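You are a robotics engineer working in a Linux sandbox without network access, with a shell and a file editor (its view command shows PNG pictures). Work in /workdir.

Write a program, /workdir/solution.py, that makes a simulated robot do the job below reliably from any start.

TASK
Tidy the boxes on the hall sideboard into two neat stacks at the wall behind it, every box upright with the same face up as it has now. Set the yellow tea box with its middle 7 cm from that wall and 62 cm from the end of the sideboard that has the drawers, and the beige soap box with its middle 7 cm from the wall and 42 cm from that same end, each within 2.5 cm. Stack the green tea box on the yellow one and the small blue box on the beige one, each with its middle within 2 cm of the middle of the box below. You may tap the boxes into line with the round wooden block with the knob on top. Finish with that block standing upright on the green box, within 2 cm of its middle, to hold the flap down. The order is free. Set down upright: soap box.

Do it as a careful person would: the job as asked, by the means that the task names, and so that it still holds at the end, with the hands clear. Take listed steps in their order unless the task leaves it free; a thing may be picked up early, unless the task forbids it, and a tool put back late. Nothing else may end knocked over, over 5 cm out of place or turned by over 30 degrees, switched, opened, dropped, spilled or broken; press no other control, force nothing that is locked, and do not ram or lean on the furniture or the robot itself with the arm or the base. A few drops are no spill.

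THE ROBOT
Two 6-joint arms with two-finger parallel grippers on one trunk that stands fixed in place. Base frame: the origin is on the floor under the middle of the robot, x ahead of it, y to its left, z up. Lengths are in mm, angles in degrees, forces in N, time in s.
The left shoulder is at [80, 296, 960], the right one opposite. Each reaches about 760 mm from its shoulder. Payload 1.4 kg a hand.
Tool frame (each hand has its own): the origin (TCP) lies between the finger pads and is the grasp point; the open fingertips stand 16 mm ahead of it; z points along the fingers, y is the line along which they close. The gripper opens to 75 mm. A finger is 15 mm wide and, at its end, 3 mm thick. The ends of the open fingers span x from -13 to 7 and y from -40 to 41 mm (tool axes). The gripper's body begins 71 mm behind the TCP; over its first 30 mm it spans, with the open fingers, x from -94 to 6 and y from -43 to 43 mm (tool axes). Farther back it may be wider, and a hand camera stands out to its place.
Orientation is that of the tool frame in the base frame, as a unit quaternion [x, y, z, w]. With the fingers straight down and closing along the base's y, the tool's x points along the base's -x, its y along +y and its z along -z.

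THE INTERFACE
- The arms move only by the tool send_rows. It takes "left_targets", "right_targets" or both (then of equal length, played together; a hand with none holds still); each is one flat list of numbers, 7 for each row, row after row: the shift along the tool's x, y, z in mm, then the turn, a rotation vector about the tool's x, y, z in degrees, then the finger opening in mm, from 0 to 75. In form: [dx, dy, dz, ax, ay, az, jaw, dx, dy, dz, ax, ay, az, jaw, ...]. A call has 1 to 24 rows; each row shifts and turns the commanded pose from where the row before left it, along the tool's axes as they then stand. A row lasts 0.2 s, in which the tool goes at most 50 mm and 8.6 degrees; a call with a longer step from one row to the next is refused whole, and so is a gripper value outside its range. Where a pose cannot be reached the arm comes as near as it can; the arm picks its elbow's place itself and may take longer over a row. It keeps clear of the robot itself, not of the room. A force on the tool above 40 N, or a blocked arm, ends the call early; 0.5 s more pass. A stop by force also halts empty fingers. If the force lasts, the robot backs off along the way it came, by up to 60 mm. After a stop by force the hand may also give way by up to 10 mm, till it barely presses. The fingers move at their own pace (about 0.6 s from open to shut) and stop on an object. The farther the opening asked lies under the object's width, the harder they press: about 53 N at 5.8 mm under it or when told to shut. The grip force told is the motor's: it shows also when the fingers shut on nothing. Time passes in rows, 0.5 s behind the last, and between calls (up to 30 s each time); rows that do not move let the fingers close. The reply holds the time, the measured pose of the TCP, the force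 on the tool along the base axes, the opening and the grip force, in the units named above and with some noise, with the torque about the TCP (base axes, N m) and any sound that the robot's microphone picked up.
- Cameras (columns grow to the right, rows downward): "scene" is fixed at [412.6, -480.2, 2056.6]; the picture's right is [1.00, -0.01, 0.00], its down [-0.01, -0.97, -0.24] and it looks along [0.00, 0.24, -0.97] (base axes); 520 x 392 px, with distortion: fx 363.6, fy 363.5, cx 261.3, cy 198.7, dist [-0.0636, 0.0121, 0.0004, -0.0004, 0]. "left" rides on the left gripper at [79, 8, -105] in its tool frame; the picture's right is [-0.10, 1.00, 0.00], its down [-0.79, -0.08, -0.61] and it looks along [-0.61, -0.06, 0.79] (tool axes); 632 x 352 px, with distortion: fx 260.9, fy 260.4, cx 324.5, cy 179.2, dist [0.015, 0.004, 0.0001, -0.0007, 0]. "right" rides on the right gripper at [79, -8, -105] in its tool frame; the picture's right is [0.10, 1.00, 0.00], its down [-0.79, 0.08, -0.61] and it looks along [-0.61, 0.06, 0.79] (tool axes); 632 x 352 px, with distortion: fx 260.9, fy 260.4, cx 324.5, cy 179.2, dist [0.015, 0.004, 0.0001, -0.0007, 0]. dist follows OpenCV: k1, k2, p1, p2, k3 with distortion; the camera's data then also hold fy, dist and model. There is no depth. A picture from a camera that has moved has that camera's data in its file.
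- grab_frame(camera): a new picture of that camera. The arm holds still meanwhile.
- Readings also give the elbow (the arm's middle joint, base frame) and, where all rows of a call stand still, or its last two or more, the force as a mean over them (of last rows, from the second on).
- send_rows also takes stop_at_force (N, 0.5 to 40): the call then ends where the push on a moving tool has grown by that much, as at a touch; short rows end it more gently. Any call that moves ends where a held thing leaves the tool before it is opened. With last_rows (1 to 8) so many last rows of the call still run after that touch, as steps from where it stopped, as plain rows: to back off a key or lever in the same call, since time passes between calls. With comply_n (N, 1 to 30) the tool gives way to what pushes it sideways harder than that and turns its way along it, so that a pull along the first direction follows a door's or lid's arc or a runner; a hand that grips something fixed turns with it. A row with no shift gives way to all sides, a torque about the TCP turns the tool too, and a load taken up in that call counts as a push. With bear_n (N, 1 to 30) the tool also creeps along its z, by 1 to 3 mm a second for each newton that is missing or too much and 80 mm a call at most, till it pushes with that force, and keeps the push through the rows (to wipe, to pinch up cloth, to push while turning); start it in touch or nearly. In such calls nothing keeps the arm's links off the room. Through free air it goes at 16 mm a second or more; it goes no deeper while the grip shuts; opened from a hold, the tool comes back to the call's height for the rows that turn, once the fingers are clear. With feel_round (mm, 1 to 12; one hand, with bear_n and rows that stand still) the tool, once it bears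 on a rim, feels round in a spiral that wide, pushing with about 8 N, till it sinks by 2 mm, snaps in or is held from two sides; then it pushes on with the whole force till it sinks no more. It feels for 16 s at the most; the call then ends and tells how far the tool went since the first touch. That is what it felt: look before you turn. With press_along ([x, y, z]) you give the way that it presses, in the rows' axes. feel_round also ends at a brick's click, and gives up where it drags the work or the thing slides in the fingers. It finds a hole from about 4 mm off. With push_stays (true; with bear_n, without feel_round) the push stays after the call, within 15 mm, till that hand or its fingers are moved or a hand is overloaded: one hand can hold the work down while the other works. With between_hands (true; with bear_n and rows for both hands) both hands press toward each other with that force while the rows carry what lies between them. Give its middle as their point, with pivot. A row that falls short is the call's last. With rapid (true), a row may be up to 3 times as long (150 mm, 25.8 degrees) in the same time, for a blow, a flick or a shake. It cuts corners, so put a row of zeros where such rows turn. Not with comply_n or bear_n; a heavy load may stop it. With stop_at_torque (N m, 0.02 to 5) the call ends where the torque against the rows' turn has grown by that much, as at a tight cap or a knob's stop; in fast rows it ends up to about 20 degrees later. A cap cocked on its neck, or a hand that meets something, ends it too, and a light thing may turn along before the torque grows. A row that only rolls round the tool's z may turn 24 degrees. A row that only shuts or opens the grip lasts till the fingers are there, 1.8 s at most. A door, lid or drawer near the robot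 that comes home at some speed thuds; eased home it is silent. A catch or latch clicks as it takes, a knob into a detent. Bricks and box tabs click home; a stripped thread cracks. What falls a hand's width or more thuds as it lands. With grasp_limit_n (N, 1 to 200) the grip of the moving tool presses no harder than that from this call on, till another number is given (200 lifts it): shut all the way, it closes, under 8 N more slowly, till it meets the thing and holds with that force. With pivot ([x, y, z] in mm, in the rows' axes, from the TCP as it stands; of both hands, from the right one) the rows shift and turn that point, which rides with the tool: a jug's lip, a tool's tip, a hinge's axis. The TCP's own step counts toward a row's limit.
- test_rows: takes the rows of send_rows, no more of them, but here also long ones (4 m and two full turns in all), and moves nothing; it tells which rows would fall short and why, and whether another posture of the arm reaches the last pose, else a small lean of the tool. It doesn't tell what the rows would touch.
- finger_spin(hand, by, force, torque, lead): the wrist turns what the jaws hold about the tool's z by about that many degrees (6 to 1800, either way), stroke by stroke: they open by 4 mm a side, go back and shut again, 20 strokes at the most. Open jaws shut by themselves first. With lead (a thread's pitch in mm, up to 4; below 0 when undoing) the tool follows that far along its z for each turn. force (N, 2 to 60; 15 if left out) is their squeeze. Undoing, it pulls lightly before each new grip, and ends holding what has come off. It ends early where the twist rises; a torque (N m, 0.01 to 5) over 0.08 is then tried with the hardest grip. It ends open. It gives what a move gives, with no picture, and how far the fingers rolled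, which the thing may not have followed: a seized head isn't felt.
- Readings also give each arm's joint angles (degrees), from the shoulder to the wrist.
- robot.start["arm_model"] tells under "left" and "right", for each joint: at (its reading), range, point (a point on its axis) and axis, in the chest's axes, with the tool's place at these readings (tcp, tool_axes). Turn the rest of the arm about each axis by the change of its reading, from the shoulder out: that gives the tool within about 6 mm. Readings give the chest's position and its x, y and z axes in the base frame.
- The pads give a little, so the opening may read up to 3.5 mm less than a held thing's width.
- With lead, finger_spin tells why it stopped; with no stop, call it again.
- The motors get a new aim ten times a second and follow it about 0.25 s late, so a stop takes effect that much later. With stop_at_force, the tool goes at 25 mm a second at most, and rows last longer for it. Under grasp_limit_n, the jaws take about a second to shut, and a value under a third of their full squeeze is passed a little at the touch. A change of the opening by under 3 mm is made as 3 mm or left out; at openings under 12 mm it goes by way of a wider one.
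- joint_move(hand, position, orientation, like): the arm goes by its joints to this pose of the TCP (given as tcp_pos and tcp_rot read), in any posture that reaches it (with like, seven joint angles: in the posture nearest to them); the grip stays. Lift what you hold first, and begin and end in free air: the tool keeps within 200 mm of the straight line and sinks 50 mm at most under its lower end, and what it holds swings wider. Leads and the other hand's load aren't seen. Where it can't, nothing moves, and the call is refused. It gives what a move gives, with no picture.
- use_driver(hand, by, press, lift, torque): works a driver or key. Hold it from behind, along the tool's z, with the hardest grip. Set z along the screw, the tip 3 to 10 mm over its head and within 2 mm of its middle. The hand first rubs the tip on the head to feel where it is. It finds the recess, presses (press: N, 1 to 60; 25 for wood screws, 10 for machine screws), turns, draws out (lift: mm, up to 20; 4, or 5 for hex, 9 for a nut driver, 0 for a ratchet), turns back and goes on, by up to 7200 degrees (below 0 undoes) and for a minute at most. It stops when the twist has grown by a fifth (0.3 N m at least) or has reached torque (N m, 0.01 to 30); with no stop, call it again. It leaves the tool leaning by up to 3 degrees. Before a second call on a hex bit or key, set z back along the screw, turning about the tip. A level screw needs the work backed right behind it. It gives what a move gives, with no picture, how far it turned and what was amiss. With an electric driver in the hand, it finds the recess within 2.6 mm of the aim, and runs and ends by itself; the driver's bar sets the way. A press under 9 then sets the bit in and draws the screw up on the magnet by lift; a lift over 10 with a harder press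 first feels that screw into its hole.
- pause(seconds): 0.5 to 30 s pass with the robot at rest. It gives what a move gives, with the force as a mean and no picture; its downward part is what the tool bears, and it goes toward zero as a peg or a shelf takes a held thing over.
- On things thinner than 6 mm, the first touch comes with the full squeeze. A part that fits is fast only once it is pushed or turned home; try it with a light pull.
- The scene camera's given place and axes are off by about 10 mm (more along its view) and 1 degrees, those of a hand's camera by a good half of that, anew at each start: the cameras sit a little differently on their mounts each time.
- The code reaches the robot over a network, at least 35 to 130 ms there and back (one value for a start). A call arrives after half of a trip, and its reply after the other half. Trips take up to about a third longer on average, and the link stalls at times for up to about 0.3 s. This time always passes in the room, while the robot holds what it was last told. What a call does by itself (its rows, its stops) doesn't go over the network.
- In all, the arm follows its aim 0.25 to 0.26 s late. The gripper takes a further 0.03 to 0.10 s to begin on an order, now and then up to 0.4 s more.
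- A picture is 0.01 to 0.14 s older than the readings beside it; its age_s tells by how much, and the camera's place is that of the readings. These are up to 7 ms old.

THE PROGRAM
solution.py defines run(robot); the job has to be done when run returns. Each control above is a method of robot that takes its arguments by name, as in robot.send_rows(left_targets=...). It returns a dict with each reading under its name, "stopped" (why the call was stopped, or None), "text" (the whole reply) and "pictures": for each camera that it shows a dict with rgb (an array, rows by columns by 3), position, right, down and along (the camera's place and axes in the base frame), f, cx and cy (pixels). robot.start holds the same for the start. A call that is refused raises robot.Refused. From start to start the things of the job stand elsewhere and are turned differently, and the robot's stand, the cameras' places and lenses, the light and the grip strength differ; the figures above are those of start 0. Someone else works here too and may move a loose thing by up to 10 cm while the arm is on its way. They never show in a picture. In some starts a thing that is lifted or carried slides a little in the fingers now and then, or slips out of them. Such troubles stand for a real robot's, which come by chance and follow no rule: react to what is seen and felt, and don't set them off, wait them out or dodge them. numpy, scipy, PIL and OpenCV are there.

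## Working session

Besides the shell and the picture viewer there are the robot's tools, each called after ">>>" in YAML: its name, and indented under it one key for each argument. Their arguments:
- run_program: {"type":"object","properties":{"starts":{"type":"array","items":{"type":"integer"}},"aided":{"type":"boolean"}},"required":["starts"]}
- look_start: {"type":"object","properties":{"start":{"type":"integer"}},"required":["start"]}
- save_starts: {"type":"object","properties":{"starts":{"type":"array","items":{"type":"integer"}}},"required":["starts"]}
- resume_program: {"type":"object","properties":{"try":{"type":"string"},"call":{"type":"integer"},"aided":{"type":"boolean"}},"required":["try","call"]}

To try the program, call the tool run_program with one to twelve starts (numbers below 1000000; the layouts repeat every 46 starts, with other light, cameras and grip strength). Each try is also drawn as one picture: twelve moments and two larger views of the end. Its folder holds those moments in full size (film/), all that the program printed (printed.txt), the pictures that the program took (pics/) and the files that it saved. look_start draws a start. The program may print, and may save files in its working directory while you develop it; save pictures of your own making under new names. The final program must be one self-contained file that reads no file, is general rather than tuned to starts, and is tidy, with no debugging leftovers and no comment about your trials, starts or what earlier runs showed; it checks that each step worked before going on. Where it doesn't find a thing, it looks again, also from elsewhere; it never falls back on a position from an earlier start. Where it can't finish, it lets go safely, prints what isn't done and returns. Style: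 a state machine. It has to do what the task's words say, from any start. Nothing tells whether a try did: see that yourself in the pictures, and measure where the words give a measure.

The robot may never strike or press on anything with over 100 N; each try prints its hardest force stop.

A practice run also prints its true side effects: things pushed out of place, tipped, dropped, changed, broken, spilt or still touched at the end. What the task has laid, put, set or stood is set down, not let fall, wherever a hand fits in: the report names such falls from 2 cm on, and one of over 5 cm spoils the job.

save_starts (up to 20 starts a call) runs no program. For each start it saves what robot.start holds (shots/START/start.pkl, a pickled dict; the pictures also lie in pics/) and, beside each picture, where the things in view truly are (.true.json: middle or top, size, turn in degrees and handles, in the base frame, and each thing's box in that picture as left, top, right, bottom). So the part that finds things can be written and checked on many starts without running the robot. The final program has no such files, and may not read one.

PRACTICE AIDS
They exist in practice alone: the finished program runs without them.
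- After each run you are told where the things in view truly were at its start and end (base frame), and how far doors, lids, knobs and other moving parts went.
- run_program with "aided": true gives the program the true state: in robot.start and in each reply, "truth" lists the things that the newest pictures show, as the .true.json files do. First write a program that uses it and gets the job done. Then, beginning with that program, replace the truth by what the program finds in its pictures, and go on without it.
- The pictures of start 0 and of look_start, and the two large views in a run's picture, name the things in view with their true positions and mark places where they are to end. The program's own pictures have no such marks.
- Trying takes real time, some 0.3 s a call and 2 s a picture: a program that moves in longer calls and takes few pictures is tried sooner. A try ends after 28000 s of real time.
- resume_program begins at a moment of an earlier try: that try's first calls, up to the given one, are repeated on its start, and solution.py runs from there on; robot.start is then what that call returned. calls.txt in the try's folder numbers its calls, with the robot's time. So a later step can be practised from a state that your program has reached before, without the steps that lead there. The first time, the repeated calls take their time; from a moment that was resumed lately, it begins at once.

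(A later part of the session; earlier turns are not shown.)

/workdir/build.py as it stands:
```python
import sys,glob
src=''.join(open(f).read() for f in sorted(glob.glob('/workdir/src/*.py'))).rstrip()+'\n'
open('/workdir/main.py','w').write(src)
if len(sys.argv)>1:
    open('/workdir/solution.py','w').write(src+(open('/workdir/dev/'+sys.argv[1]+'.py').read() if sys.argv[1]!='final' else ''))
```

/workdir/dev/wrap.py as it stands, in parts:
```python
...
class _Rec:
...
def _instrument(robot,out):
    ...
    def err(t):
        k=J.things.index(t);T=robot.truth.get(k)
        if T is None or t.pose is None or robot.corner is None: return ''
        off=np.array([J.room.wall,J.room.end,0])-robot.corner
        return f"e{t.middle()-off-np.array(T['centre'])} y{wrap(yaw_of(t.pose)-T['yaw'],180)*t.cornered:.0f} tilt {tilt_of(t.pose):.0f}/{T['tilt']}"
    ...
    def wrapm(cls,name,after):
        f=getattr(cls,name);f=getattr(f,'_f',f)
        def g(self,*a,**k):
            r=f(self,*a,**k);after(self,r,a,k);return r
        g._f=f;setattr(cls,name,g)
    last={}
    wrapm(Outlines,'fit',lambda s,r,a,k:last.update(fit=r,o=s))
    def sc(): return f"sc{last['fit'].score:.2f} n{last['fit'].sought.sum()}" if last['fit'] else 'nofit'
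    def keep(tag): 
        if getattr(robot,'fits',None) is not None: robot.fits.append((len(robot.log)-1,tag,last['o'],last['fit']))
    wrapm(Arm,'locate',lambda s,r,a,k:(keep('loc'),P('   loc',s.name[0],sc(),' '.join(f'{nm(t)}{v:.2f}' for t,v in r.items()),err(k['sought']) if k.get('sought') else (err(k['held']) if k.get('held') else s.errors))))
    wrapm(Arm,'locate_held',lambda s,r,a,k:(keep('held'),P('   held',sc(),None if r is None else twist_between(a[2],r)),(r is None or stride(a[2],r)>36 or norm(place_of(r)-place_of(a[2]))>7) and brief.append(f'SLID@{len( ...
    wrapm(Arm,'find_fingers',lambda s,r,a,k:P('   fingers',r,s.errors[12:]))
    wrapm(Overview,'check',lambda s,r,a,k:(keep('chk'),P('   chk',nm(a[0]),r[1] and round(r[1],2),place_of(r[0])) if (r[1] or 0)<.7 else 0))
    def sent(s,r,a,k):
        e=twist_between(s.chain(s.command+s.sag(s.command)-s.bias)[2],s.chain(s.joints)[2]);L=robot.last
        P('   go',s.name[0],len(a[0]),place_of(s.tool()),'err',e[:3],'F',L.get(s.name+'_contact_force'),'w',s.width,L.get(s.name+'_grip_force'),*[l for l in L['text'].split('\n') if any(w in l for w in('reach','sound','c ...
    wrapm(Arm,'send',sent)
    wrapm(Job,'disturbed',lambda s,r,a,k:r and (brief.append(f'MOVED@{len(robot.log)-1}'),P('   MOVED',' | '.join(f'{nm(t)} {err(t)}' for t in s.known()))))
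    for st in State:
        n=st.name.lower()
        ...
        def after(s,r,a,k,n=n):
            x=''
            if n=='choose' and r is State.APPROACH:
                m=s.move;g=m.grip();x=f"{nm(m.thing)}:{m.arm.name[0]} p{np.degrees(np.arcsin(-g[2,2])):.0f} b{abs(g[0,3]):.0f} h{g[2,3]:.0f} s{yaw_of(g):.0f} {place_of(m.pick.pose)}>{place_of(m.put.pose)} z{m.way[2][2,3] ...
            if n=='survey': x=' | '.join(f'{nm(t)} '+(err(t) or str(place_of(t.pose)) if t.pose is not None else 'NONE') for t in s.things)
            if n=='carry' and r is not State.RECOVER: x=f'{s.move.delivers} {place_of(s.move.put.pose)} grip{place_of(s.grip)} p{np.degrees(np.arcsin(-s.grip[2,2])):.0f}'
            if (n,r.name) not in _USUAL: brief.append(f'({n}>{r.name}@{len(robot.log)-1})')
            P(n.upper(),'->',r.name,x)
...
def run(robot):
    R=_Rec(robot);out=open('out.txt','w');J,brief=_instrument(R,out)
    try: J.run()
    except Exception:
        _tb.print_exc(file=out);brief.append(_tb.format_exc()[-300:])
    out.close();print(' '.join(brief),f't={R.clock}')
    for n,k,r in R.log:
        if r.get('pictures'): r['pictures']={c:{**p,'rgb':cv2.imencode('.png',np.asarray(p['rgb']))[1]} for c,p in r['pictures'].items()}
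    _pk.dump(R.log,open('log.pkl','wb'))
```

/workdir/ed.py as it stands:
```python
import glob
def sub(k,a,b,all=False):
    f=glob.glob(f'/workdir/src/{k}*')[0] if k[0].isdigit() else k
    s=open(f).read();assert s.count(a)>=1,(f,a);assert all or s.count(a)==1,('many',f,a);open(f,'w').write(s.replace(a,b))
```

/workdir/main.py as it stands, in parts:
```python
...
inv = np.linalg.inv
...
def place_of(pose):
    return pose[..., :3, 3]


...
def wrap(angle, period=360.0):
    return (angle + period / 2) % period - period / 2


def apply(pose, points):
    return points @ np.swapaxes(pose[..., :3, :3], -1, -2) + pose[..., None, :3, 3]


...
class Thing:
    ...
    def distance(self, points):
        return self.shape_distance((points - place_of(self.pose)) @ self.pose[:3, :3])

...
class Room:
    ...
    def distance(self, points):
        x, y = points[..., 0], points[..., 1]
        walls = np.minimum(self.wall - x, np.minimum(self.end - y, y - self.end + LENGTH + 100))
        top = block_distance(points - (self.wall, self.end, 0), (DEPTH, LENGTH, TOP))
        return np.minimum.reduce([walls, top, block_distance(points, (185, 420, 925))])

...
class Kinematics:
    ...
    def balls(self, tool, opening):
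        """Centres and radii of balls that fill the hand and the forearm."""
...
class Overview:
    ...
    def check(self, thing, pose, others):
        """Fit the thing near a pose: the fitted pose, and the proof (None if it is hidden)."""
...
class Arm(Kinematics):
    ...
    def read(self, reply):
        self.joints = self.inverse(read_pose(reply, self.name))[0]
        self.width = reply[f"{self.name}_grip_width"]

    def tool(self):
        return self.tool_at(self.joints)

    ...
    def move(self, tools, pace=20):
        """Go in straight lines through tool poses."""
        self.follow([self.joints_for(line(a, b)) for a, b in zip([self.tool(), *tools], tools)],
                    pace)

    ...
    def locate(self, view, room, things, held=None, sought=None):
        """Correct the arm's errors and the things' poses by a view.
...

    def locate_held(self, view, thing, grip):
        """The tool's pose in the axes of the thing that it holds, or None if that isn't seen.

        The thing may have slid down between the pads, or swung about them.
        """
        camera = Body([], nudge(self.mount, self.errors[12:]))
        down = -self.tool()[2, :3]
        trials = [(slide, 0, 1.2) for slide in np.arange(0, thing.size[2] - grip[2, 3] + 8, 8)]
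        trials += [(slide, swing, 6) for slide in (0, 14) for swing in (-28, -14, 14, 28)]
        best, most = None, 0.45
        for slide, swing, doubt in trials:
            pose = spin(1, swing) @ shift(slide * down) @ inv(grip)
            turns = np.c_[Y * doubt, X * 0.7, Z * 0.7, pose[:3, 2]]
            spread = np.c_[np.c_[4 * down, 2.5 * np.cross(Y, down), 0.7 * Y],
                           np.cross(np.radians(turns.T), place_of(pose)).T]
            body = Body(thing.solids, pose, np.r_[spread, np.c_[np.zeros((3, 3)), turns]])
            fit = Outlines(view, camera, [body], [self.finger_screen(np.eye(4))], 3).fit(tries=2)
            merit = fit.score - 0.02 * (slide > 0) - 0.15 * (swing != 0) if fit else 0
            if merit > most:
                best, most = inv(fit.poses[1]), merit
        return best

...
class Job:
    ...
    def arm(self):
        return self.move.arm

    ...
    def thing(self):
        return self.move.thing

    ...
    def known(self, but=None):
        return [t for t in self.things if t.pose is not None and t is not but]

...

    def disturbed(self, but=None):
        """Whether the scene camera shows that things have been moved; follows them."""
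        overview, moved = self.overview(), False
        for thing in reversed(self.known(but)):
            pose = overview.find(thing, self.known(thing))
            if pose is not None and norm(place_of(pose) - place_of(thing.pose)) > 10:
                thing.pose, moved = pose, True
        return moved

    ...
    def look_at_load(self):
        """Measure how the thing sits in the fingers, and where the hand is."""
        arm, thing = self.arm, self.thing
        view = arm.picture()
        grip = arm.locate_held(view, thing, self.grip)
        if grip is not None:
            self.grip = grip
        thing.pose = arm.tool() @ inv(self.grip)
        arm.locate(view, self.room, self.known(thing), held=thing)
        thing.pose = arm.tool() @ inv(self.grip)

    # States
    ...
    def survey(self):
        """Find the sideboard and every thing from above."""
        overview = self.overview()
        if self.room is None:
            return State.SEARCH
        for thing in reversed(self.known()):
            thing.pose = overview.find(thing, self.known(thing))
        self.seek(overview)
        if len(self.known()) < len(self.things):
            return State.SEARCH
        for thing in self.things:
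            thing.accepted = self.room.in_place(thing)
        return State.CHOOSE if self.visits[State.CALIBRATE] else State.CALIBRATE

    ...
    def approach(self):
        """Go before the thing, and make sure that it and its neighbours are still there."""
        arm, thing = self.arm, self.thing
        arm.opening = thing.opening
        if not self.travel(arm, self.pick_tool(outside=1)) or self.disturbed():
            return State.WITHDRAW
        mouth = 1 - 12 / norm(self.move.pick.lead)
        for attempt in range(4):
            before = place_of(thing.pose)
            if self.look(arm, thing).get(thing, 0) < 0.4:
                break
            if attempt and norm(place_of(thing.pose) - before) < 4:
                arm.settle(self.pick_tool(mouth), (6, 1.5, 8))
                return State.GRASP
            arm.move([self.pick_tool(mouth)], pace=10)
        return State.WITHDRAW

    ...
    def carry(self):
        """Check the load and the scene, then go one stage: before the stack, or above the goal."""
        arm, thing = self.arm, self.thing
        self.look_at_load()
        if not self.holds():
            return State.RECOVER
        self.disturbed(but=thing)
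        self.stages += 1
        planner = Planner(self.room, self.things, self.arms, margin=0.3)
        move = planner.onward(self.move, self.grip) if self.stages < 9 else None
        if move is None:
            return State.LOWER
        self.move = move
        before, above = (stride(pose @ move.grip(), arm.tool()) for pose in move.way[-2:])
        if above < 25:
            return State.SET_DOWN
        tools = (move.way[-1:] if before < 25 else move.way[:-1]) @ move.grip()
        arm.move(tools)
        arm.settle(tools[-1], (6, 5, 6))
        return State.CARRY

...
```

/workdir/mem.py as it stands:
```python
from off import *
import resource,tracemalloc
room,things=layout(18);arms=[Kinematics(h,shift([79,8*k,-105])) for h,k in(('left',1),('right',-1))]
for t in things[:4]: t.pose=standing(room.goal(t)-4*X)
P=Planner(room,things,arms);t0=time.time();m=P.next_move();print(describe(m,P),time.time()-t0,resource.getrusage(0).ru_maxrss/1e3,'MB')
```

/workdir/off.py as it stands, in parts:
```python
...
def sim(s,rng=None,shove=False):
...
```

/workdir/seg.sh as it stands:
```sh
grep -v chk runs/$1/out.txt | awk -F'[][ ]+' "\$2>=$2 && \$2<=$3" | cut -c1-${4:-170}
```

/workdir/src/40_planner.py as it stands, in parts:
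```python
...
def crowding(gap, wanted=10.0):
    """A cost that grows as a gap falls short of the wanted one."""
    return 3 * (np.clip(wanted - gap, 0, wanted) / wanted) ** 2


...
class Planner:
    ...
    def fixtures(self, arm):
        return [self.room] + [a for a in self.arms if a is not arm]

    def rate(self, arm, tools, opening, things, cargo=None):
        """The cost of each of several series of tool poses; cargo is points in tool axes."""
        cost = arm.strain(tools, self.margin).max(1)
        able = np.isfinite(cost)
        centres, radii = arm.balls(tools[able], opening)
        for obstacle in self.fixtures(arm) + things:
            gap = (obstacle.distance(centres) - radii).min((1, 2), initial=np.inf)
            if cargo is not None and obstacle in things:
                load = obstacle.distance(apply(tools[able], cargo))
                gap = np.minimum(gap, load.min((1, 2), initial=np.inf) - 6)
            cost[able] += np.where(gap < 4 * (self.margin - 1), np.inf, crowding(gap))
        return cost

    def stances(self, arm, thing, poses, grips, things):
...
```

```bash
cd /workdir && export OMP_NUM_THREADS=1; python - <<'E'
from ed import sub
sub('40','''        able = np.isfinite(cost)
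        centres, radii = arm.balls(tools[able], opening)
        for obstacle in self.fixtures(arm) + things:
            gap = (obstacle.distance(centres) - radii).min((1, 2), initial=np.inf)
            if cargo is not None and obstacle in things:
                load = obstacle.distance(apply(tools[able], cargo))
                gap = np.minimum(gap, load.min((1, 2), initial=np.inf) - 6)
            cost[able] += np.where(gap < 4 * (self.margin - 1), np.inf, crowding(gap))
        return cost
''','''        for first in range(0, len(tools), 200):
            able = first + np.flatnonzero(np.isfinite(cost[first:first + 200]))
            centres, radii = arm.balls(tools[able], opening)
            for obstacle in self.fixtures(arm) + things:
                gap = (obstacle.distance(centres) - radii).min((1, 2), initial=np.inf)
                if cargo is not None and obstacle in things:
                    load = obstacle.distance(apply(tools[able], cargo))
                    gap = np.minimum(gap, load.min((1, 2), initial=np.inf) - 6)
                cost[able] += np.where(gap < 4 * (self.margin - 1), np.inf, crowding(gap))
                clear = np.isfinite(cost[able])
                able, centres = able[clear], centres[clear]
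        return cost
''')
sub('70','''    def locate_held(self''','''    def correct(self, offset):
        """Take in that the hand was seen so far from where it was thought to be."""
        change = np.r_[np.zeros(6), offset, np.zeros(9)]
        self.errors = self.errors + change
        self.covariance = self.covariance + np.outer(change, change)

    def locate_held(self''')
sub('80','''    def disturbed(self, but=None):
        """Whether the scene camera shows that things have been moved; follows them."""
        overview, moved = self.overview(), False
''','''    def disturbed(self, overview, but=None):
        """Whether the overview shows that things have been moved; follows them."""
        moved = False
''')
sub('80','''or self.disturbed():''','''or self.disturbed(self.overview()):''')
sub('80','''        self.disturbed(but=thing)
''','')
sub('80','''        arm.locate(view, self.room, self.known(thing), held=thing)
        thing.pose = arm.tool() @ inv(self.grip)
''','''        overview = self.overview()
        self.disturbed(overview, but=thing)
        arm.locate(view, self.room, self.known(thing), held=thing)
        thing.pose = arm.tool() @ inv(self.grip)
        pose, proof = overview.check(thing, thing.pose, self.known(thing))
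        if (proof or 0) > overview.PROOF:
            arm.correct((place_of(pose) - place_of(thing.pose)) * (0.4, 0.8, 0))
            thing.pose = arm.tool() @ inv(self.grip)
''')
sub('80','"""Measure how the thing sits in the fingers, and where the hand is."""','"""Measure how the thing sits in the fingers, and where the hand and the others are."""')
s=open('dev/wrap.py').read()
s=s.replace("    wrapm(Arm,'find_fingers'","    wrapm(Arm,'correct',lambda s,r,a,k:P('   correct',a[0]))\n    wrapm(Arm,'find_fingers'")
s=s.replace("x=f'{s.move.delivers} {place_of","x=f'{s.move.delivers} {err(s.thing)} {place_of")
s=s.replace("open('out.txt','w')","open('out.txt','w',buffering=1)")
open('dev/wrap.py','w').write(s)
E
python build.py; python mem.py; python -c "
import cProfile,pstats,off
cProfile.run('print(off.sim(14))','/tmp/p');pstats.Stats('/tmp/p').sort_stats('cumtime').print_stats(22)" | cut -c1-150 | grep -v '^$'; python -c "
import off,resource
for s in (6,24): print(off.sim(s)[:20],resource.getrusage(0).ru_maxrss/1e3)"
```

```text
bloc:l p12 b0 h72 s-0 >668,40,-30 z18 c10 8.365803003311157 161.612 MB
14 OK  n=9 28s  soap:l p36 b-0 h38 s12 >571,140,0 z18 c9 | soap:l p42 b10 h30 s-0 >676,140,0 z18 c3 | blue:l p60 b10 h52 s12 >483,260,0 z18 c7 | blue:
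Tue Dec 29 22:45:48 2026    /tmp/p
         8544782 function calls (8543539 primitive calls) in 27.536 seconds
   Ordered by: cumulative time
   List reduced from 290 to 22 due to restriction <22>
   ncalls  tottime  percall  cumtime  percall filename:lineno(function)
        1    0.000    0.000   27.537   27.537 {built-in method builtins.exec}
        1    0.000    0.000   27.537   27.537 <string>:1(<module>)
        1    0.000    0.000   27.537   27.537 /workdir/off.py:17(sim)
        9    0.000    0.000   26.590    2.954 /workdir/main.py:703(next_move)
     4812    0.886    0.000   21.651    0.004 /workdir/main.py:500(rate)
     12/9    0.001    0.000   18.774    2.086 /workdir/main.py:685(arrange)
      180    0.134    0.001   14.839    0.082 /workdir/main.py:516(stances)
    68775    9.486    0.000   10.844    0.000 /workdir/main.py:93(block_distance)
       21    0.001    0.000   10.515    0.501 /workdir/main.py:680(unhindered)
       33    0.001    0.000   10.079    0.305 /workdir/main.py:665(workable)
       33    0.008    0.000    9.659    0.293 /workdir/main.py:557(moves)
       95    0.325    0.003    9.010    0.095 /workdir/main.py:611(route)
       10    0.000    0.000    7.440    0.744 /workdir/main.py:574(parkings)
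    42366    1.074    0.000    7.286    0.000 /workdir/main.py:178(distance)
    37904    1.148    0.000    6.343    0.000 /workdir/main.py:175(shape_distance)
     7261    0.416    0.000    6.085    0.001 /workdir/main.py:369(balls)
        6    0.000    0.000    5.948    0.991 /workdir/main.py:698(<lambda>)
       12    0.003    0.000    5.618    0.468 /workdir/main.py:595(handy_spots)
     7253    0.807    0.000    4.541    0.001 /workdir/main.py:249(distance)
       23    0.000    0.000    3.434    0.149 /workdir/main.py:571(deliveries)
    14666    0.401    0.000    2.794    0.000 /workdir/main.py:354(solve)
       14    0.000    0.000    2.331    0.167 /workdir/main.py:717(<lambda>)
 6 OK  n=9 29s  blue 232.92
24 OK  n=8 27s  blue 234.068
```

```bash
cd /workdir && export OMP_NUM_THREADS=1; python - <<'E'
from ed import sub
sub('10','''    flat = np.hypot(np.maximum(x, 0), np.maximum(y, 0)) + np.minimum(np.maximum(x, y), 0) - rounding
    return np.hypot(np.maximum(flat, 0), np.maximum(z, 0)) + np.minimum(np.maximum(flat, z), 0)
''','''    return corner_distance(corner_distance(x + rounding, y + rounding) - rounding, z)
''')
sub('10','''    x, y = x + rounding, y + rounding
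''','')
sub('10','''def block_distance(''','''def corner_distance(a, b):
    """Signed distance from the quadrant in which both coordinates are negative."""
    return np.sqrt(np.maximum(a, 0) ** 2 + np.maximum(b, 0) ** 2) + np.minimum(np.maximum(a, b), 0)


def block_distance(''')
E
python build.py; python mem.py; ./seg.sh 013_start16 52 68 140; ./seg.sh 013_start16 152 166 140
```

```text
bloc:l p12 b0 h72 s-0 >668,40,-30 z18 c10 7.731888055801392 162.188 MB
[ 52  84.0]    loc l sc0.89 n188 soap0.87 e[-0.6  1.1  0. ] y0 tilt 0/0
[ 53  85.6]    go l 4 [579.8 110.3 916.8] err [-1.6 -0.5 -3.3] F [-3.5, 1.5, -0.9] w 75.0 0.0
[ 54  87.0]    go l 4 [581.7 110.3 921.6] err [ 0.3 -0.4  1.5] F [-2.4, 1.5, -1.0] w 75.0 0.1
[ 55  89.4]    go l 2 [582.9 109.8 922.6] err [ 1.5 -0.9  2.6] F [0.0, -0.4, 0.3] w 41.7 27.6
[ 55  89.4] GRASP -> LIFT 
[ 56  91.2]    go l 6 [587.1 108.2 946.6] err [ 4.5 -1.9  6.9] F [-2.1, 1.3, 0.0] w 42.0 27.2
[ 56  91.2] LIFT -> CARRY 
[ 57  91.2]    held sc0.70 n197 [ 7.3 -0.9 23.2 -1.1 -1.3  0.1]
[ 57  91.2]    loc l sc0.90 n87  e[-0.9  0.6  1.4] y1 tilt 0/0
[ 59  96.1]    go l 14 [671.6 138.6 967.1] err [ 1.4 -1.5  5.1] F [-0.9, -1.1, -1.4] w 41.7 27.5
[ 59  96.1] CARRY -> CARRY True [673.1 140.9 890. ] grip[-2.5 -0.9 54.7] p41
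[ 60  96.1]    held sc0.40 n206 [-0.4  0.2  4.6  0.7  1.6 -0.5]
[ 60  96.1]    loc l sc0.88 n76  e[0.7 2.3 1.3] y2 tilt 2/2
[ 61  96.1] CARRY -> SET_DOWN True [673.1 140.9 890. ] grip[-2.9 -0.8 59.3] p42
[ 62  99.0]    go l 5 [669.2 138.8 973.3] err [-0.5 -1.5  6.6] F [-9.3, 3.4, -6.1] w 41.7 27.1
[ 63 101.0]    go l 7 [669.  139.6 956.3] err [-0.6 -0.7  3.5] F [-10.7, 3.2, -5.8] w 41.7 26.9
[ 64 102.8]    go l 6 [668.1 139.9 949.6] err [-2.  -0.3  2.2] F [-12.6, 4.2, -3.4] w 41.7 27.7
[ 64 102.8] SET_DOWN -> RELEASE 
[ 65 104.0]    go l 2 [669.7 139.3 949.1] err [-0.4 -0.9  1.8] F [3.6, -1.7, 1.4] w 74.8 0.1
[ 66 106.4]    go l 9 [624.6 140.4 981.2] err [-0.6  0.4 -8.5] F [-0.4, 0.4, -1.7] w 74.8 0.1
[ 67 106.4]    loc l sc0.91 n221 soap0.92 e[2.8 1.6 0. ] y-0 tilt 0/0
[ 67 106.4] RELEASE -> WITHDRAW 
[ 68 110.5]    go l 16 [ 272.7  302.6 1065.1] err [ 0.2 -0.4  0.4] F [-0.2, 0.2, -0.2] w 74.8 0.0
[152 245.7]    go r 2 [ 429.4 -215.7  925.1] err [ 0.2  0.3 -0.3] F [-1.2, 0.5, -0.1] w 60.8 12.6
[152 245.7] GRASP -> LIFT 
[153 247.4]    go r 6 [ 428.7 -215.8  942.1] err [-0.8 -0.1 -0.9] F [1.4, 0.4, -0.7] w 60.8 12.4
[153 247.4] LIFT -> CARRY 
[154 247.4]    held sc0.61 n263 [-1.1  0.2 -0.8 -0.2  1.8  0.4]
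[154 247.4]    loc r sc0.93 n232 soap0.88 blue0.89 gree0.97 e[ 1.7 -0.6  1.9] y-1 tilt 2/0
[156 254.0]    go r 20 [645.9 -59.8 946.6] err [ 1.2 -0.8  4.6] F [-7.5, -3.7, -0.7] w 60.5 13.5
[156 254.0] CARRY -> CARRY True [673.1 -59.1 890. ] grip[-28.3   0.2  33.8] p38
[157 254.0]    held sc0.38 n313 [ 2.2 -0.8 18.6 -0.2 -1.7  0.3]
[157 254.0]    loc r sc0.88 n129 soap0.88 blue0.87 e[-0.6  1.7 -0.9] y-0 tilt 2/0
[158 254.0] CARRY -> SET_DOWN True [673.1 -59.1 890. ] grip[-26.2  -0.6  52.4] p36
[159 257.5]    go r 5 [645.9 -61.6 949.6] err [ -1.1  -1.8 -10.9] F [-5.3, -2.6, -1.7] w 60.5 13.6
[160 259.1]    go r 5 [647.5 -59.8 957.2] err [ 0.6 -0.  -3.1] F [3.2, 1.4, -1.2] w 60.5 13.4
[161 260.7]    go r 5 [646.7 -60.3 944.8] err [-0.2 -0.5 -1.5] F [4.6, 3.0, 0.4] w 60.5 13.5
[162 262.3]    go r 5 [646.9 -58.6 942.5] err [0.  1.2 2.1] F [10.1, 4.7, 3.0] w 60.5 13.3
[162 262.3] SET_DOWN -> RELEASE 
[163 264.4]    go r 2 [647.5 -59.8 941.9] err [ 0.6 -0.   1.5] F [-0.8, 0.1, -0.5] w 74.5 0.2
[164 266.9]    go r 10 [584.3 -60.4 984.7] err [ 1.4 -0.3 -4.4] F [5.1, 2.3, 0.6] w 74.5 0.1
[165 266.9]    loc r sc0.88 n358 soap0.69 blue0.95 yell0.93 e[ 4.4 -0.2  0. ] y0 tilt 0/0
[165 266.9] RELEASE -> WITHDRAW 
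[166 271.1]    go r 16 [ 271.  -300.  1075.1] err [-0.7  0.1 -1.6] F [0.6, 0.2, 0.2] w 74.5 0.0
```

```bash
cd /workdir && python build.py wrap; cp solution.py sol_014.py
```

```text
(no output)
```

>>> run_program:
  starts: [18,20,21,22,23,25,26,27,28,29,30,31]
  aided: true

```text
start 18: the program ran to its end; ended at 360 s after 214 calls; force stops 0; side effects: none; picture: runs/014_start18/film.png
truly, at the start (base frame, mm): camomile box middle [454.0, -87.0, 926.0], turned -180.0 degrees; hall sideboard top [530.0, 100.0, 890.0], turned -180.0 degrees; mint tea box middle [462.0, 46.0, 926.0], turned -180.0 degrees; laundry soap bar middle [523.0, 173.0, 920.0], turned -90.0 degrees; dye box middle [451.0, 377.0, 940.0], turned -90.0 degrees; grater pusher middle [370.0, 139.0, 941.0], turned 52.0 degrees; hall bulb drawer middle [465.0, 400.0, 731.0], slid to 0.0 (shut 0.0, open 210.0); hall cupboard right door middle [356.0, -302.0, 482.0], turned to 0.0 degrees (shut 0.0, open 105.0); hall linen drawer middle [465.0, 400.0, 498.0], slid to 0.0 (shut 0.0, open 210.0)
truly, at the end (base frame, mm): camomile box middle [677.0, 38.0, 926.0], turned 180.0 degrees; hall sideboard top [530.0, 100.0, 890.0], turned -180.0 degrees; mint tea box middle [677.0, 39.0, 998.0], turned 180.0 degrees; laundry soap bar middle [679.0, 240.0, 920.0], turned 1.0 degrees; dye box middle [677.0, 239.0, 1000.0], turned -179.0 degrees; grater pusher middle [679.0, 39.0, 1085.0], turned 67.0 degrees
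truly, parts that move: hall bulb drawer slides from 0 (shut) to 210 (open) mm: 0 at the start, 0 to 0 on the way, 0 at the end; hall cupboard right door turns from 0 (shut) to 105 (open) degrees: 0 at the start, 0 to 0 on the way, 0 at the end; hall linen drawer slides from 0 (shut) to 210 (open) mm: 0 at the start, 0 to 0 on the way, 0 at the end; hall light switch turns from -8 (shut) to 8 (open) degrees: 8 at the start, 8 to 8 on the way, 8 at the end
soap MOVED@22 (approach>WITHDRAW@22) blue* MOVED@27 (approach>WITHDRAW@27) blue* soap blue gree* yell gree bloc t=360.1

start 20: the program ran to its end; ended at 390 s after 239 calls; force stops 0; side effects: none; picture: runs/014_start20/film.png
truly, at the start (base frame, mm): camomile box middle [478.0, -207.0, 926.0], turned -180.0 degrees; hall sideboard top [530.0, 0.0, 890.0], turned -180.0 degrees; mint tea box middle [488.0, -44.0, 926.0], turned -180.0 degrees; laundry soap bar middle [569.0, 181.0, 920.0], turned -90.0 degrees; dye box middle [475.0, 264.0, 940.0], turned -90.0 degrees; grater pusher middle [368.0, 99.0, 941.0], turned 37.0 degrees; hall bulb drawer middle [465.0, 300.0, 731.0], slid to 0.0 (shut 0.0, open 210.0); moth paper box middle [423.0, -259.0, 560.0], turned -92.0 degrees; moth paper box middle [482.0, -254.0, 560.0], turned -91.0 degrees; hall linen drawer middle [465.0, 300.0, 498.0], slid to 0.0 (shut 0.0, open 210.0); hall cupboard left door middle [356.0, -102.0, 482.0], turned to 0.0 degrees (shut 0.0, open 105.0); hall cupboard right door middle [356.0, -402.0, 482.0], turned to 0.0 degrees (shut 0.0, open 105.0)
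truly, at the end (base frame, mm): camomile box middle [679.0, -59.0, 926.0], turned -179.0 degrees; hall sideboard top [530.0, 0.0, 890.0], turned -180.0 degrees; mint tea box middle [679.0, -58.0, 998.0], turned 180.0 degrees; laundry soap bar middle [683.0, 138.0, 920.0], turned 0.0 degrees; dye box middle [681.0, 137.0, 1000.0], turned 0.0 degrees; grater pusher middle [676.0, -61.0, 1085.0], turned 15.0 degrees
truly, parts that move: hall bulb drawer slides from 0 (shut) to 210 (open) mm: 0 at the start, 0 to 0 on the way, 0 at the end; hall linen drawer slides from 0 (shut) to 210 (open) mm: 0 at the start, 0 to 0 on the way, 0 at the end; hall cupboard left door turns from 0 (shut) to 105 (open) degrees: 0 at the start, 0 to 0 on the way, 0 at the end; hall cupboard right door turns from 0 (shut) to 105 (open) degrees: 0 at the start, 0 to 0 on the way, 0 at the end
(survey>SEARCH@7) (search>CALIBRATE@11) soap* soap blue* blue gree* yell gree bloc t=390.1

start 21: the program ran to its end; ended at 411 s after 250 calls; force stops 0; side effects: none; picture: runs/014_start21/film.png
truly, at the start (base frame, mm): camomile box middle [481.0, -218.0, 926.0], turned -180.0 degrees; mint tea box middle [466.0, -50.0, 926.0], turned -180.0 degrees; laundry soap bar middle [593.0, 146.0, 920.0], turned -90.0 degrees; dye box middle [485.0, 249.0, 940.0], turned -90.0 degrees; grater pusher middle [440.0, 48.0, 941.0], turned -26.0 degrees; hall bulb drawer middle [465.0, 300.0, 731.0], slid to 0.0 (shut 0.0, open 210.0); moth paper box middle [423.0, -259.0, 560.0], turned -92.0 degrees; moth paper box middle [482.0, -254.0, 560.0], turned -91.0 degrees; hall linen drawer middle [465.0, 300.0, 498.0], slid to 0.0 (shut 0.0, open 210.0); hall cupboard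 left door middle [356.0, -102.0, 482.0], turned to 0.0 degrees (shut 0.0, open 105.0); hall cupboard right door middle [356.0, -402.0, 482.0], turned to 0.0 degrees (shut 0.0, open 105.0)
truly, at the end (base frame, mm): camomile box middle [675.0, -58.0, 926.0], turned -179.0 degrees; hall sideboard top [530.0, 0.0, 890.0], turned -180.0 degrees; mint tea box middle [675.0, -58.0, 998.0], turned -180.0 degrees; laundry soap bar middle [675.0, 139.0, 920.0], turned 0.0 degrees; dye box middle [674.0, 139.0, 1000.0], turned 1.0 degrees; grater pusher middle [674.0, -60.0, 1085.0], turned 20.0 degrees; hall bulb drawer middle [465.0, 300.0, 731.0], slid to 0.0 (shut 0.0, open 210.0)
truly, parts that move: hall bulb drawer slides from 0 (shut) to 210 (open) mm: 0 at the start, 0 to 0 on the way, 0 at the end; hall linen drawer slides from 0 (shut) to 210 (open) mm: 0 at the start, 0 to 0 on the way, 0 at the end; hall cupboard left door turns from 0 (shut) to 105 (open) degrees: 0 at the start, 0 to 0 on the way, 0 at the end; hall cupboard right door turns from 0 (shut) to 105 (open) degrees: 0 at the start, 0 to 0 on the way, 0 at the end; hall light switch turns from -8 (shut) to 8 (open) degrees: 8 at the start, 8 to 8 on the way, 8 at the end
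soap* soap blue* blue gree* yell SLID@156[ 7.3 20.4 -0. ] gree bloc @205:stopped in row 9 (right hand): the held thing left the tool; the commanded pose is now the measured one  (recover>UNFOLD@207) bloc t=410.6

start 22: the program ran to its end; ended at 441 s after 257 calls; force stops 0; side effects: none; picture: runs/014_start22/film.png
truly, at the start (base frame, mm): camomile box middle [468.0, -136.0, 926.0], turned -180.0 degrees; mint tea box middle [459.0, 65.0, 926.0], turned -180.0 degrees; laundry soap bar middle [576.0, 240.0, 920.0], turned -90.0 degrees; dye box middle [457.0, 345.0, 940.0], turned -90.0 degrees; grater pusher middle [353.0, 127.0, 941.0], turned -87.0 degrees; hall bulb drawer middle [465.0, 400.0, 731.0], slid to 0.0 (shut 0.0, open 210.0); hall cupboard right door middle [356.0, -302.0, 482.0], turned to 0.0 degrees (shut 0.0, open 105.0); hall linen drawer middle [465.0, 400.0, 498.0], slid to 0.0 (shut 0.0, open 210.0)
truly, at the end (base frame, mm): camomile box middle [668.0, 20.0, 926.0], turned -162.0 degrees; hall sideboard top [530.0, 100.0, 890.0], turned -180.0 degrees; mint tea box middle [668.0, 19.0, 998.0], turned -162.0 degrees; laundry soap bar middle [672.0, 238.0, 920.0], turned 1.0 degrees; dye box middle [672.0, 237.0, 1000.0], turned -179.0 degrees; grater pusher middle [665.0, 16.0, 1085.0], turned -69.0 degrees; hall bulb drawer middle [465.0, 400.0, 731.0], slid to 0.0 (shut 0.0, open 210.0)
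truly, parts that move: hall bulb drawer slides from 0 (shut) to 210 (open) mm: 0 at the start, 0 to 0 on the way, 0 at the end; hall cupboard right door turns from 0 (shut) to 105 (open) degrees: 0 at the start, 0 to 0 on the way, 0 at the end; hall linen drawer slides from 0 (shut) to 210 (open) mm: 0 at the start, 0 to 0 on the way, 0 at the end; hall light switch turns from -8 (shut) to 8 (open) degrees: 8 at the start, 8 to 8 on the way, 8 at the end
soap* soap SLID@60[16.1 37.8 -2.1] blue* blue gree* yell gree SLID@179[ -8.7  26.8 -22.8] MOVED@180 bloc MOVED@196 (approach>WITHDRAW@196) bloc bloc t=441.4

start 23: the program ran to its end; ended at 517 s after 315 calls; force stops 0; side effects: none; picture: runs/014_start23/film.png
truly, at the start (base frame, mm): camomile box middle [477.0, -228.0, 926.0], turned -180.0 degrees; hall sideboard top [530.0, 0.0, 890.0], turned -180.0 degrees; mint tea box middle [478.0, -105.0, 926.0], turned -180.0 degrees; laundry soap bar middle [520.0, 248.0, 920.0], turned -90.0 degrees; dye box middle [470.0, 240.0, 940.0], turned -90.0 degrees; grater pusher middle [369.0, -89.0, 941.0], turned -10.0 degrees; hall bulb drawer middle [465.0, 300.0, 731.0], slid to 0.0 (shut 0.0, open 210.0); moth paper box middle [423.0, -259.0, 560.0], turned -92.0 degrees; moth paper box middle [482.0, -254.0, 560.0], turned -91.0 degrees; hall linen drawer middle [465.0, 300.0, 498.0], slid to 0.0 (shut 0.0, open 210.0); hall cupboard left door middle [356.0, -102.0, 482.0], turned to 0.0 degrees (shut 0.0, open 105.0); hall cupboard right door middle [356.0, -402.0, 482.0], turned to 0.0 degrees (shut 0.0, open 105.0)
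truly, at the end (base frame, mm): camomile box middle [680.0, -57.0, 926.0], turned -179.0 degrees; hall sideboard top [530.0, 0.0, 890.0], turned -180.0 degrees; mint tea box middle [681.0, -59.0, 998.0], turned -180.0 degrees; laundry soap bar middle [676.0, 140.0, 920.0], turned 0.0 degrees; dye box middle [677.0, 142.0, 1000.0], turned 0.0 degrees; grater pusher middle [683.0, -59.0, 1085.0], turned -9.0 degrees; hall bulb drawer middle [465.0, 300.0, 731.0], slid to 0.0 (shut 0.0, open 210.0)
truly, parts that move: hall bulb drawer slides from 0 (shut) to 210 (open) mm: 0 at the start, 0 to 0 on the way, 0 at the end; hall linen drawer slides from 0 (shut) to 210 (open) mm: 0 at the start, 0 to 0 on the way, 0 at the end; hall cupboard left door turns from 0 (shut) to 105 (open) degrees: 0 at the start, 0 to 0 on the way, 0 at the end; hall cupboard right door turns from 0 (shut) to 105 (open) degrees: 0 at the start, 0 to 0 on the way, 0 at the end
Not done, these are not in place: yellow tea box, green tea box, wooden block
blue* soap* soap blue gree* yell bloc* gree bloc (survey>SEARCH@243) (search>SURVEY@259) (survey>SEARCH@260) (search>SURVEY@276) (survey>SEARCH@277) (search>SURVEY@293) (survey>SEARCH@294) (search>SURVEY@310) (survey>SEARCH@311) (give_up>DONE@315) t=516.8

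start 25: the program ran to its end; ended at 428 s after 214 calls; force stops 0; side effects: grater pusher tipped; picture: runs/014_start25/film.png
truly, at the start (base frame, mm): camomile box middle [461.0, -216.0, 926.0], turned -180.0 degrees; mint tea box middle [467.0, 9.0, 926.0], turned -180.0 degrees; laundry soap bar middle [394.0, 125.0, 920.0], turned -90.0 degrees; dye box middle [453.0, 262.0, 940.0], turned -90.0 degrees; grater pusher middle [500.0, 128.0, 941.0], turned 151.0 degrees; hall bulb drawer middle [465.0, 300.0, 731.0], slid to 0.0 (shut 0.0, open 210.0); moth paper box middle [423.0, -259.0, 560.0], turned -92.0 degrees; moth paper box middle [482.0, -254.0, 560.0], turned -91.0 degrees; hall linen drawer middle [465.0, 300.0, 498.0], slid to 0.0 (shut 0.0, open 210.0); hall cupboard left door middle [356.0, -102.0, 482.0], turned to 0.0 degrees (shut 0.0, open 105.0); hall cupboard right door middle [356.0, -402.0, 482.0], turned to 0.0 degrees (shut 0.0, open 105.0)
truly, at the end (base frame, mm): camomile box middle [461.0, -216.0, 926.0], turned -180.0 degrees; hall sideboard top [530.0, 0.0, 890.0], turned -180.0 degrees; mint tea box middle [467.0, 9.0, 926.0], turned -180.0 degrees; laundry soap bar middle [394.0, 125.0, 920.0], turned -90.0 degrees; dye box middle [532.0, 291.0, 940.0], turned -1.0 degrees; grater pusher middle [601.0, 161.0, 919.0], turned 107.0 degrees; hall bulb drawer middle [465.0, 300.0, 731.0], slid to 0.0 (shut 0.0, open 210.0)
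truly, parts that move: hall bulb drawer slides from 0 (shut) to 210 (open) mm: 0 at the start, 0 to 0 on the way, 0 at the end; hall linen drawer slides from 0 (shut) to 210 (open) mm: 0 at the start, 0 to 0 on the way, 0 at the end; hall cupboard left door turns from 0 (shut) to 105 (open) degrees: 0 at the start, 0 to 0 on the way, 0 at the end; hall cupboard right door turns from 0 (shut) to 105 (open) degrees: 0 at the start, 0 to 0 on the way, 0 at the end; hall light switch turns from -8 (shut) to 8 (open) degrees: 8 at the start, 8 to 8 on the way, 8 at the end
Not done, these are not in place: beige soap box, small blue box, yellow tea box, green tea box, wooden block
bloc* @34:stopped in row 7 (left hand): the held thing left the tool; the commanded pose is now the measured one  (recover>UNFOLD@36) blue* bloc* (approach>WITHDRAW@69) bloc* (approach>WITHDRAW@75) bloc* (approach>WITHDRAW@81) bloc* (approach>WITHDRAW@87) bloc* (approach>WITHDRAW@93) bloc* (approach>WITHDRAW@99) bloc* (approach>WITHDRAW@105) bloc* (approach>WITHDRAW@111) bloc* (approach>WITHDRAW@117) bloc* (approach>WITHDRAW@123) bloc* (approach>WITHDRAW@129) bloc* (approach>WITHDRAW@135) bloc* (approach>WITHDRAW@141) bloc* (approach>WITHDRAW@147) bloc* (approach>WITHDRAW@153) bloc* (approach>WITHDRAW@159) bloc* (approach>WITHDRAW@165) bloc* (approach>WITHDRAW@171) bloc* (approach>WITHDRAW@177) bloc* (approach>WITHDRAW@183) bloc* (approach>WITHDRAW@189) bloc* (approach>WITHDRAW@195) bloc* (approach>WITHDRAW@201) bloc* (approach>WITHDRAW@207) (give_up>DONE@214) t=427.7

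start 26: the program ran to its end; ended at 327 s after 203 calls; force stops 0; side effects: none; picture: runs/014_start26/film.png
truly, at the start (base frame, mm): camomile box middle [453.0, -211.0, 926.0], turned -180.0 degrees; hall sideboard top [530.0, 0.0, 890.0], turned -180.0 degrees; mint tea box middle [460.0, -67.0, 926.0], turned -180.0 degrees; laundry soap bar middle [508.0, 35.0, 920.0], turned -90.0 degrees; dye box middle [454.0, 234.0, 940.0], turned -90.0 degrees; grater pusher middle [368.0, 112.0, 941.0], turned 28.0 degrees; hall bulb drawer middle [465.0, 300.0, 731.0], slid to 0.0 (shut 0.0, open 210.0); hall cupboard right door middle [356.0, -402.0, 482.0], turned to 0.0 degrees (shut 0.0, open 105.0); hall linen drawer middle [465.0, 300.0, 498.0], slid to 0.0 (shut 0.0, open 210.0)
truly, at the end (base frame, mm): camomile box middle [677.0, -59.0, 926.0], turned -179.0 degrees; hall sideboard top [530.0, 0.0, 890.0], turned -180.0 degrees; mint tea box middle [678.0, -59.0, 998.0], turned -180.0 degrees; laundry soap bar middle [677.0, 140.0, 920.0], turned 1.0 degrees; dye box middle [678.0, 140.0, 1000.0], turned 1.0 degrees; grater pusher middle [677.0, -59.0, 1085.0], turned 1.0 degrees; hall bulb drawer middle [465.0, 300.0, 731.0], slid to 0.0 (shut 0.0, open 210.0)
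truly, parts that move: hall bulb drawer slides from 0 (shut) to 210 (open) mm: 0 at the start, 0 to 0 on the way, 0 at the end; hall cupboard right door turns from 0 (shut) to 105 (open) degrees: 0 at the start, 0 to 0 on the way, 0 at the end; hall linen drawer slides from 0 (shut) to 210 (open) mm: 0 at the start, 0 to 0 on the way, 0 at the end; hall light switch turns from -8 (shut) to 8 (open) degrees: 8 at the start, 8 to 8 on the way, 8 at the end
soap blue* blue gree* yell gree bloc t=326.9

start 27: the program ran to its end; ended at 345 s after 207 calls; force stops 0; side effects: none; picture: runs/014_start27/film.png
truly, at the start (base frame, mm): camomile box middle [458.0, -303.0, 926.0], turned -180.0 degrees; hall sideboard top [530.0, -100.0, 890.0], turned -180.0 degrees; mint tea box middle [457.0, -186.0, 926.0], turned -180.0 degrees; laundry soap bar middle [591.0, 68.0, 920.0], turned -90.0 degrees; dye box middle [470.0, 140.0, 940.0], turned -90.0 degrees; grater pusher middle [463.0, -95.0, 941.0], turned -134.0 degrees; hall bulb drawer middle [465.0, 200.0, 731.0], slid to 0.0 (shut 0.0, open 210.0); moth paper box middle [423.0, -359.0, 560.0], turned -92.0 degrees; moth paper box middle [482.0, -354.0, 560.0], turned -91.0 degrees; hall linen drawer middle [465.0, 200.0, 498.0], slid to 0.0 (shut 0.0, open 210.0); hall cupboard right door middle [356.0, -502.0, 482.0], turned to 0.0 degrees (shut 0.0, open 105.0); hall cupboard left door middle [356.0, -202.0, 482.0], turned to 0.0 degrees (shut 0.0, open 105.0)
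truly, at the end (base frame, mm): camomile box middle [675.0, -158.0, 926.0], turned -179.0 degrees; hall sideboard top [530.0, -100.0, 890.0], turned -180.0 degrees; mint tea box middle [676.0, -158.0, 998.0], turned -179.0 degrees; laundry soap bar middle [671.0, 40.0, 920.0], turned 180.0 degrees; dye box middle [667.0, 44.0, 1000.0], turned -179.0 degrees; grater pusher middle [678.0, -155.0, 1085.0], turned -162.0 degrees; hall bulb drawer middle [465.0, 200.0, 731.0], slid to 0.0 (shut 0.0, open 210.0)
truly, parts that move: hall bulb drawer slides from 0 (shut) to 210 (open) mm: 0 at the start, 0 to 0 on the way, 0 at the end; hall linen drawer slides from 0 (shut) to 210 (open) mm: 0 at the start, 0 to 0 on the way, 0 at the end; hall cupboard right door turns from 0 (shut) to 105 (open) degrees: 0 at the start, 0 to 0 on the way, 0 at the end; hall cupboard left door turns from 0 (shut) to 105 (open) degrees: 0 at the start, 0 to 0 on the way, 0 at the end
soap* soap blue gree* yell gree bloc t=345.4

start 28: the program ran to its end; ended at 409 s after 233 calls; force stops 0; side effects: none; picture: runs/014_start28/film.png
truly, at the start (base frame, mm): camomile box middle [477.0, -311.0, 926.0], turned -180.0 degrees; hall sideboard top [530.0, -100.0, 890.0], turned -180.0 degrees; mint tea box middle [468.0, -162.0, 926.0], turned -180.0 degrees; laundry soap bar middle [541.0, -23.0, 920.0], turned -90.0 degrees; dye box middle [467.0, 151.0, 940.0], turned -90.0 degrees; grater pusher middle [467.0, -24.0, 941.0], turned -54.0 degrees; hall bulb drawer middle [465.0, 200.0, 731.0], slid to 0.0 (shut 0.0, open 210.0); hall cupboard right door middle [356.0, -502.0, 482.0], turned to 0.0 degrees (shut 0.0, open 105.0); hall linen drawer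 middle [465.0, 200.0, 498.0], slid to 0.0 (shut 0.0, open 210.0)
truly, at the end (base frame, mm): camomile box middle [682.0, -157.0, 926.0], turned -179.0 degrees; hall sideboard top [530.0, -100.0, 890.0], turned -180.0 degrees; mint tea box middle [682.0, -157.0, 998.0], turned -179.0 degrees; laundry soap bar middle [679.0, 44.0, 920.0], turned 0.0 degrees; dye box middle [679.0, 43.0, 1000.0], turned 0.0 degrees; grater pusher middle [683.0, -158.0, 1085.0], turned -104.0 degrees; hall bulb drawer middle [465.0, 200.0, 731.0], slid to 0.0 (shut 0.0, open 210.0)
truly, parts that move: hall bulb drawer slides from 0 (shut) to 210 (open) mm: 0 at the start, 0 to 0 on the way, 0 at the end; hall cupboard right door turns from 0 (shut) to 105 (open) degrees: 0 at the start, 0 to 0 on the way, 0 at the end; hall linen drawer slides from 0 (shut) to 210 (open) mm: 0 at the start, 0 to 0 on the way, 0 at the end
soap MOVED@22 (approach>WITHDRAW@22) soap bloc* blue* blue gree* yell gree bloc t=408.8

start 29: the program ran to its end; ended at 626 s after 294 calls; force stops 0; side effects: grater pusher tipped; picture: runs/014_start29/film.png
truly, at the start (base frame, mm): camomile box middle [451.0, -231.0, 926.0], turned -180.0 degrees; hall sideboard top [530.0, 0.0, 890.0], turned -180.0 degrees; mint tea box middle [452.0, -67.0, 926.0], turned -180.0 degrees; laundry soap bar middle [535.0, 157.0, 920.0], turned -90.0 degrees; dye box middle [456.0, 259.0, 940.0], turned -90.0 degrees; grater pusher middle [517.0, 16.0, 941.0], turned -112.0 degrees; hall bulb drawer middle [465.0, 300.0, 731.0], slid to 0.0 (shut 0.0, open 210.0); hall cupboard right door middle [356.0, -402.0, 482.0], turned to 0.0 degrees (shut 0.0, open 105.0); hall linen drawer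 middle [465.0, 300.0, 498.0], slid to 0.0 (shut 0.0, open 210.0)
truly, at the end (base frame, mm): camomile box middle [677.0, -61.0, 926.0], turned -179.0 degrees; hall sideboard top [530.0, 0.0, 890.0], turned -180.0 degrees; mint tea box middle [678.0, -61.0, 998.0], turned -180.0 degrees; laundry soap bar middle [673.0, 140.0, 920.0], turned 1.0 degrees; dye box middle [671.0, 138.0, 1000.0], turned 1.0 degrees; grater pusher middle [516.0, -34.0, 919.0], turned 170.0 degrees; hall bulb drawer middle [465.0, 300.0, 731.0], slid to 0.0 (shut 0.0, open 210.0)
truly, parts that move: hall bulb drawer slides from 0 (shut) to 210 (open) mm: 0 at the start, 0 to 0 on the way, 0 at the end; hall cupboard right door turns from 0 (shut) to 105 (open) degrees: 0 at the start, 0 to 0 on the way, 0 at the end; hall linen drawer slides from 0 (shut) to 210 (open) mm: 0 at the start, 0 to 0 on the way, 0 at the end; hall light switch turns from -8 (shut) to 8 (open) degrees: 8 at the start, 8 to 8 on the way, 8 at the end
Not done, these are not in place: wooden block
soap blue* blue gree* yell gree bloc (approach>WITHDRAW@173) bloc (approach>WITHDRAW@179) bloc (approach>WITHDRAW@185) bloc (approach>WITHDRAW@191) bloc (approach>WITHDRAW@197) bloc (approach>WITHDRAW@203) bloc (approach>WITHDRAW@209) bloc (approach>WITHDRAW@215) bloc (approach>WITHDRAW@221) bloc (approach>WITHDRAW@227) bloc (approach>WITHDRAW@233) bloc (approach>WITHDRAW@239) bloc (approach>WITHDRAW@245) bloc (approach>WITHDRAW@251) bloc (approach>WITHDRAW@257) bloc (approach>WITHDRAW@263) bloc (approach>WITHDRAW@269) bloc (approach>WITHDRAW@275) bloc (approach>WITHDRAW@281) bloc (approach>WITHDRAW@287) (give_up>DONE@294) t=625.8

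start 30: the program ran to its end; ended at 124 s after 87 calls; force stops 0; side effects: none; picture: runs/014_start30/film.png
truly, at the start (base frame, mm): camomile box middle [462.0, -59.0, 926.0], turned -180.0 degrees; hall sideboard top [530.0, 100.0, 890.0], turned -180.0 degrees; mint tea box middle [456.0, 35.0, 926.0], turned -180.0 degrees; laundry soap bar middle [533.0, 230.0, 920.0], turned -90.0 degrees; dye box middle [453.0, 369.0, 940.0], turned -90.0 degrees; grater pusher middle [378.0, 245.0, 941.0], turned 155.0 degrees; hall bulb drawer middle [465.0, 400.0, 731.0], slid to 0.0 (shut 0.0, open 210.0); hall cupboard right door middle [356.0, -302.0, 482.0], turned to 0.0 degrees (shut 0.0, open 105.0); hall linen drawer middle [465.0, 400.0, 498.0], slid to 0.0 (shut 0.0, open 210.0)
truly, at the end (base frame, mm): camomile box middle [462.0, -59.0, 926.0], turned -180.0 degrees; hall sideboard top [530.0, 100.0, 890.0], turned -180.0 degrees; mint tea box middle [456.0, 35.0, 926.0], turned -180.0 degrees; laundry soap bar middle [533.0, 230.0, 920.0], turned -90.0 degrees; dye box middle [453.0, 369.0, 940.0], turned -90.0 degrees; grater pusher middle [378.0, 245.0, 941.0], turned 155.0 degrees
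truly, parts that move: hall bulb drawer slides from 0 (shut) to 210 (open) mm: 0 at the start, 0 to 0 on the way, 0 at the end; hall cupboard right door turns from 0 (shut) to 105 (open) degrees: 0 at the start, 0 to 0 on the way, 0 at the end; hall linen drawer slides from 0 (shut) to 210 (open) mm: 0 at the start, 0 to 0 on the way, 0 at the end
Not done, these are not in place: beige soap box, small blue box, yellow tea box, green tea box, wooden block
(survey>SEARCH@7) (search>CALIBRATE@19) (survey>SEARCH@32) (search>SURVEY@48) (survey>SEARCH@49) (search>SURVEY@65) (survey>SEARCH@66) (search>SURVEY@82) (survey>SEARCH@83) (give_up>DONE@87) t=124.4

start 31: the program ran to its end; ended at 397 s after 237 calls; force stops 0; side effects: none; picture: runs/014_start31/film.png
truly, at the start (base frame, mm): camomile box middle [483.0, -169.0, 926.0], turned -180.0 degrees; hall sideboard top [530.0, 0.0, 890.0], turned -180.0 degrees; mint tea box middle [466.0, -39.0, 926.0], turned -180.0 degrees; laundry soap bar middle [570.0, 180.0, 920.0], turned -90.0 degrees; dye box middle [474.0, 272.0, 940.0], turned -90.0 degrees; grater pusher middle [358.0, 92.0, 941.0], turned 96.0 degrees; hall bulb drawer middle [465.0, 300.0, 731.0], slid to 0.0 (shut 0.0, open 210.0); moth paper box middle [423.0, -259.0, 560.0], turned -92.0 degrees; moth paper box middle [482.0, -254.0, 560.0], turned -91.0 degrees; hall linen drawer middle [465.0, 300.0, 498.0], slid to 0.0 (shut 0.0, open 210.0); hall cupboard left door middle [356.0, -102.0, 482.0], turned to 0.0 degrees (shut 0.0, open 105.0); hall cupboard right door middle [356.0, -402.0, 482.0], turned to 0.0 degrees (shut 0.0, open 105.0)
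truly, at the end (base frame, mm): camomile box middle [679.0, -58.0, 926.0], turned -179.0 degrees; hall sideboard top [530.0, 0.0, 890.0], turned -180.0 degrees; mint tea box middle [680.0, -59.0, 998.0], turned -180.0 degrees; laundry soap bar middle [680.0, 141.0, 920.0], turned 1.0 degrees; dye box middle [679.0, 142.0, 1000.0], turned 1.0 degrees; grater pusher middle [682.0, -56.0, 1085.0], turned 60.0 degrees; hall bulb drawer middle [465.0, 300.0, 731.0], slid to 0.0 (shut 0.0, open 210.0)
truly, parts that move: hall bulb drawer slides from 0 (shut) to 210 (open) mm: 0 at the start, 0 to 0 on the way, 0 at the end; hall linen drawer slides from 0 (shut) to 210 (open) mm: 0 at the start, 0 to 0 on the way, 0 at the end; hall cupboard left door turns from 0 (shut) to 105 (open) degrees: 0 at the start, 0 to 0 on the way, 0 at the end; hall cupboard right door turns from 0 (shut) to 105 (open) degrees: 0 at the start, 0 to 0 on the way, 0 at the end; hall light switch turns from -8 (shut) to 8 (open) degrees: 8 at the start, 8 to 8 on the way, 8 at the end
soap* soap blue* blue SLID@105[ 1.7 14.4 -2.3] gree* yell gree bloc t=396.5
```

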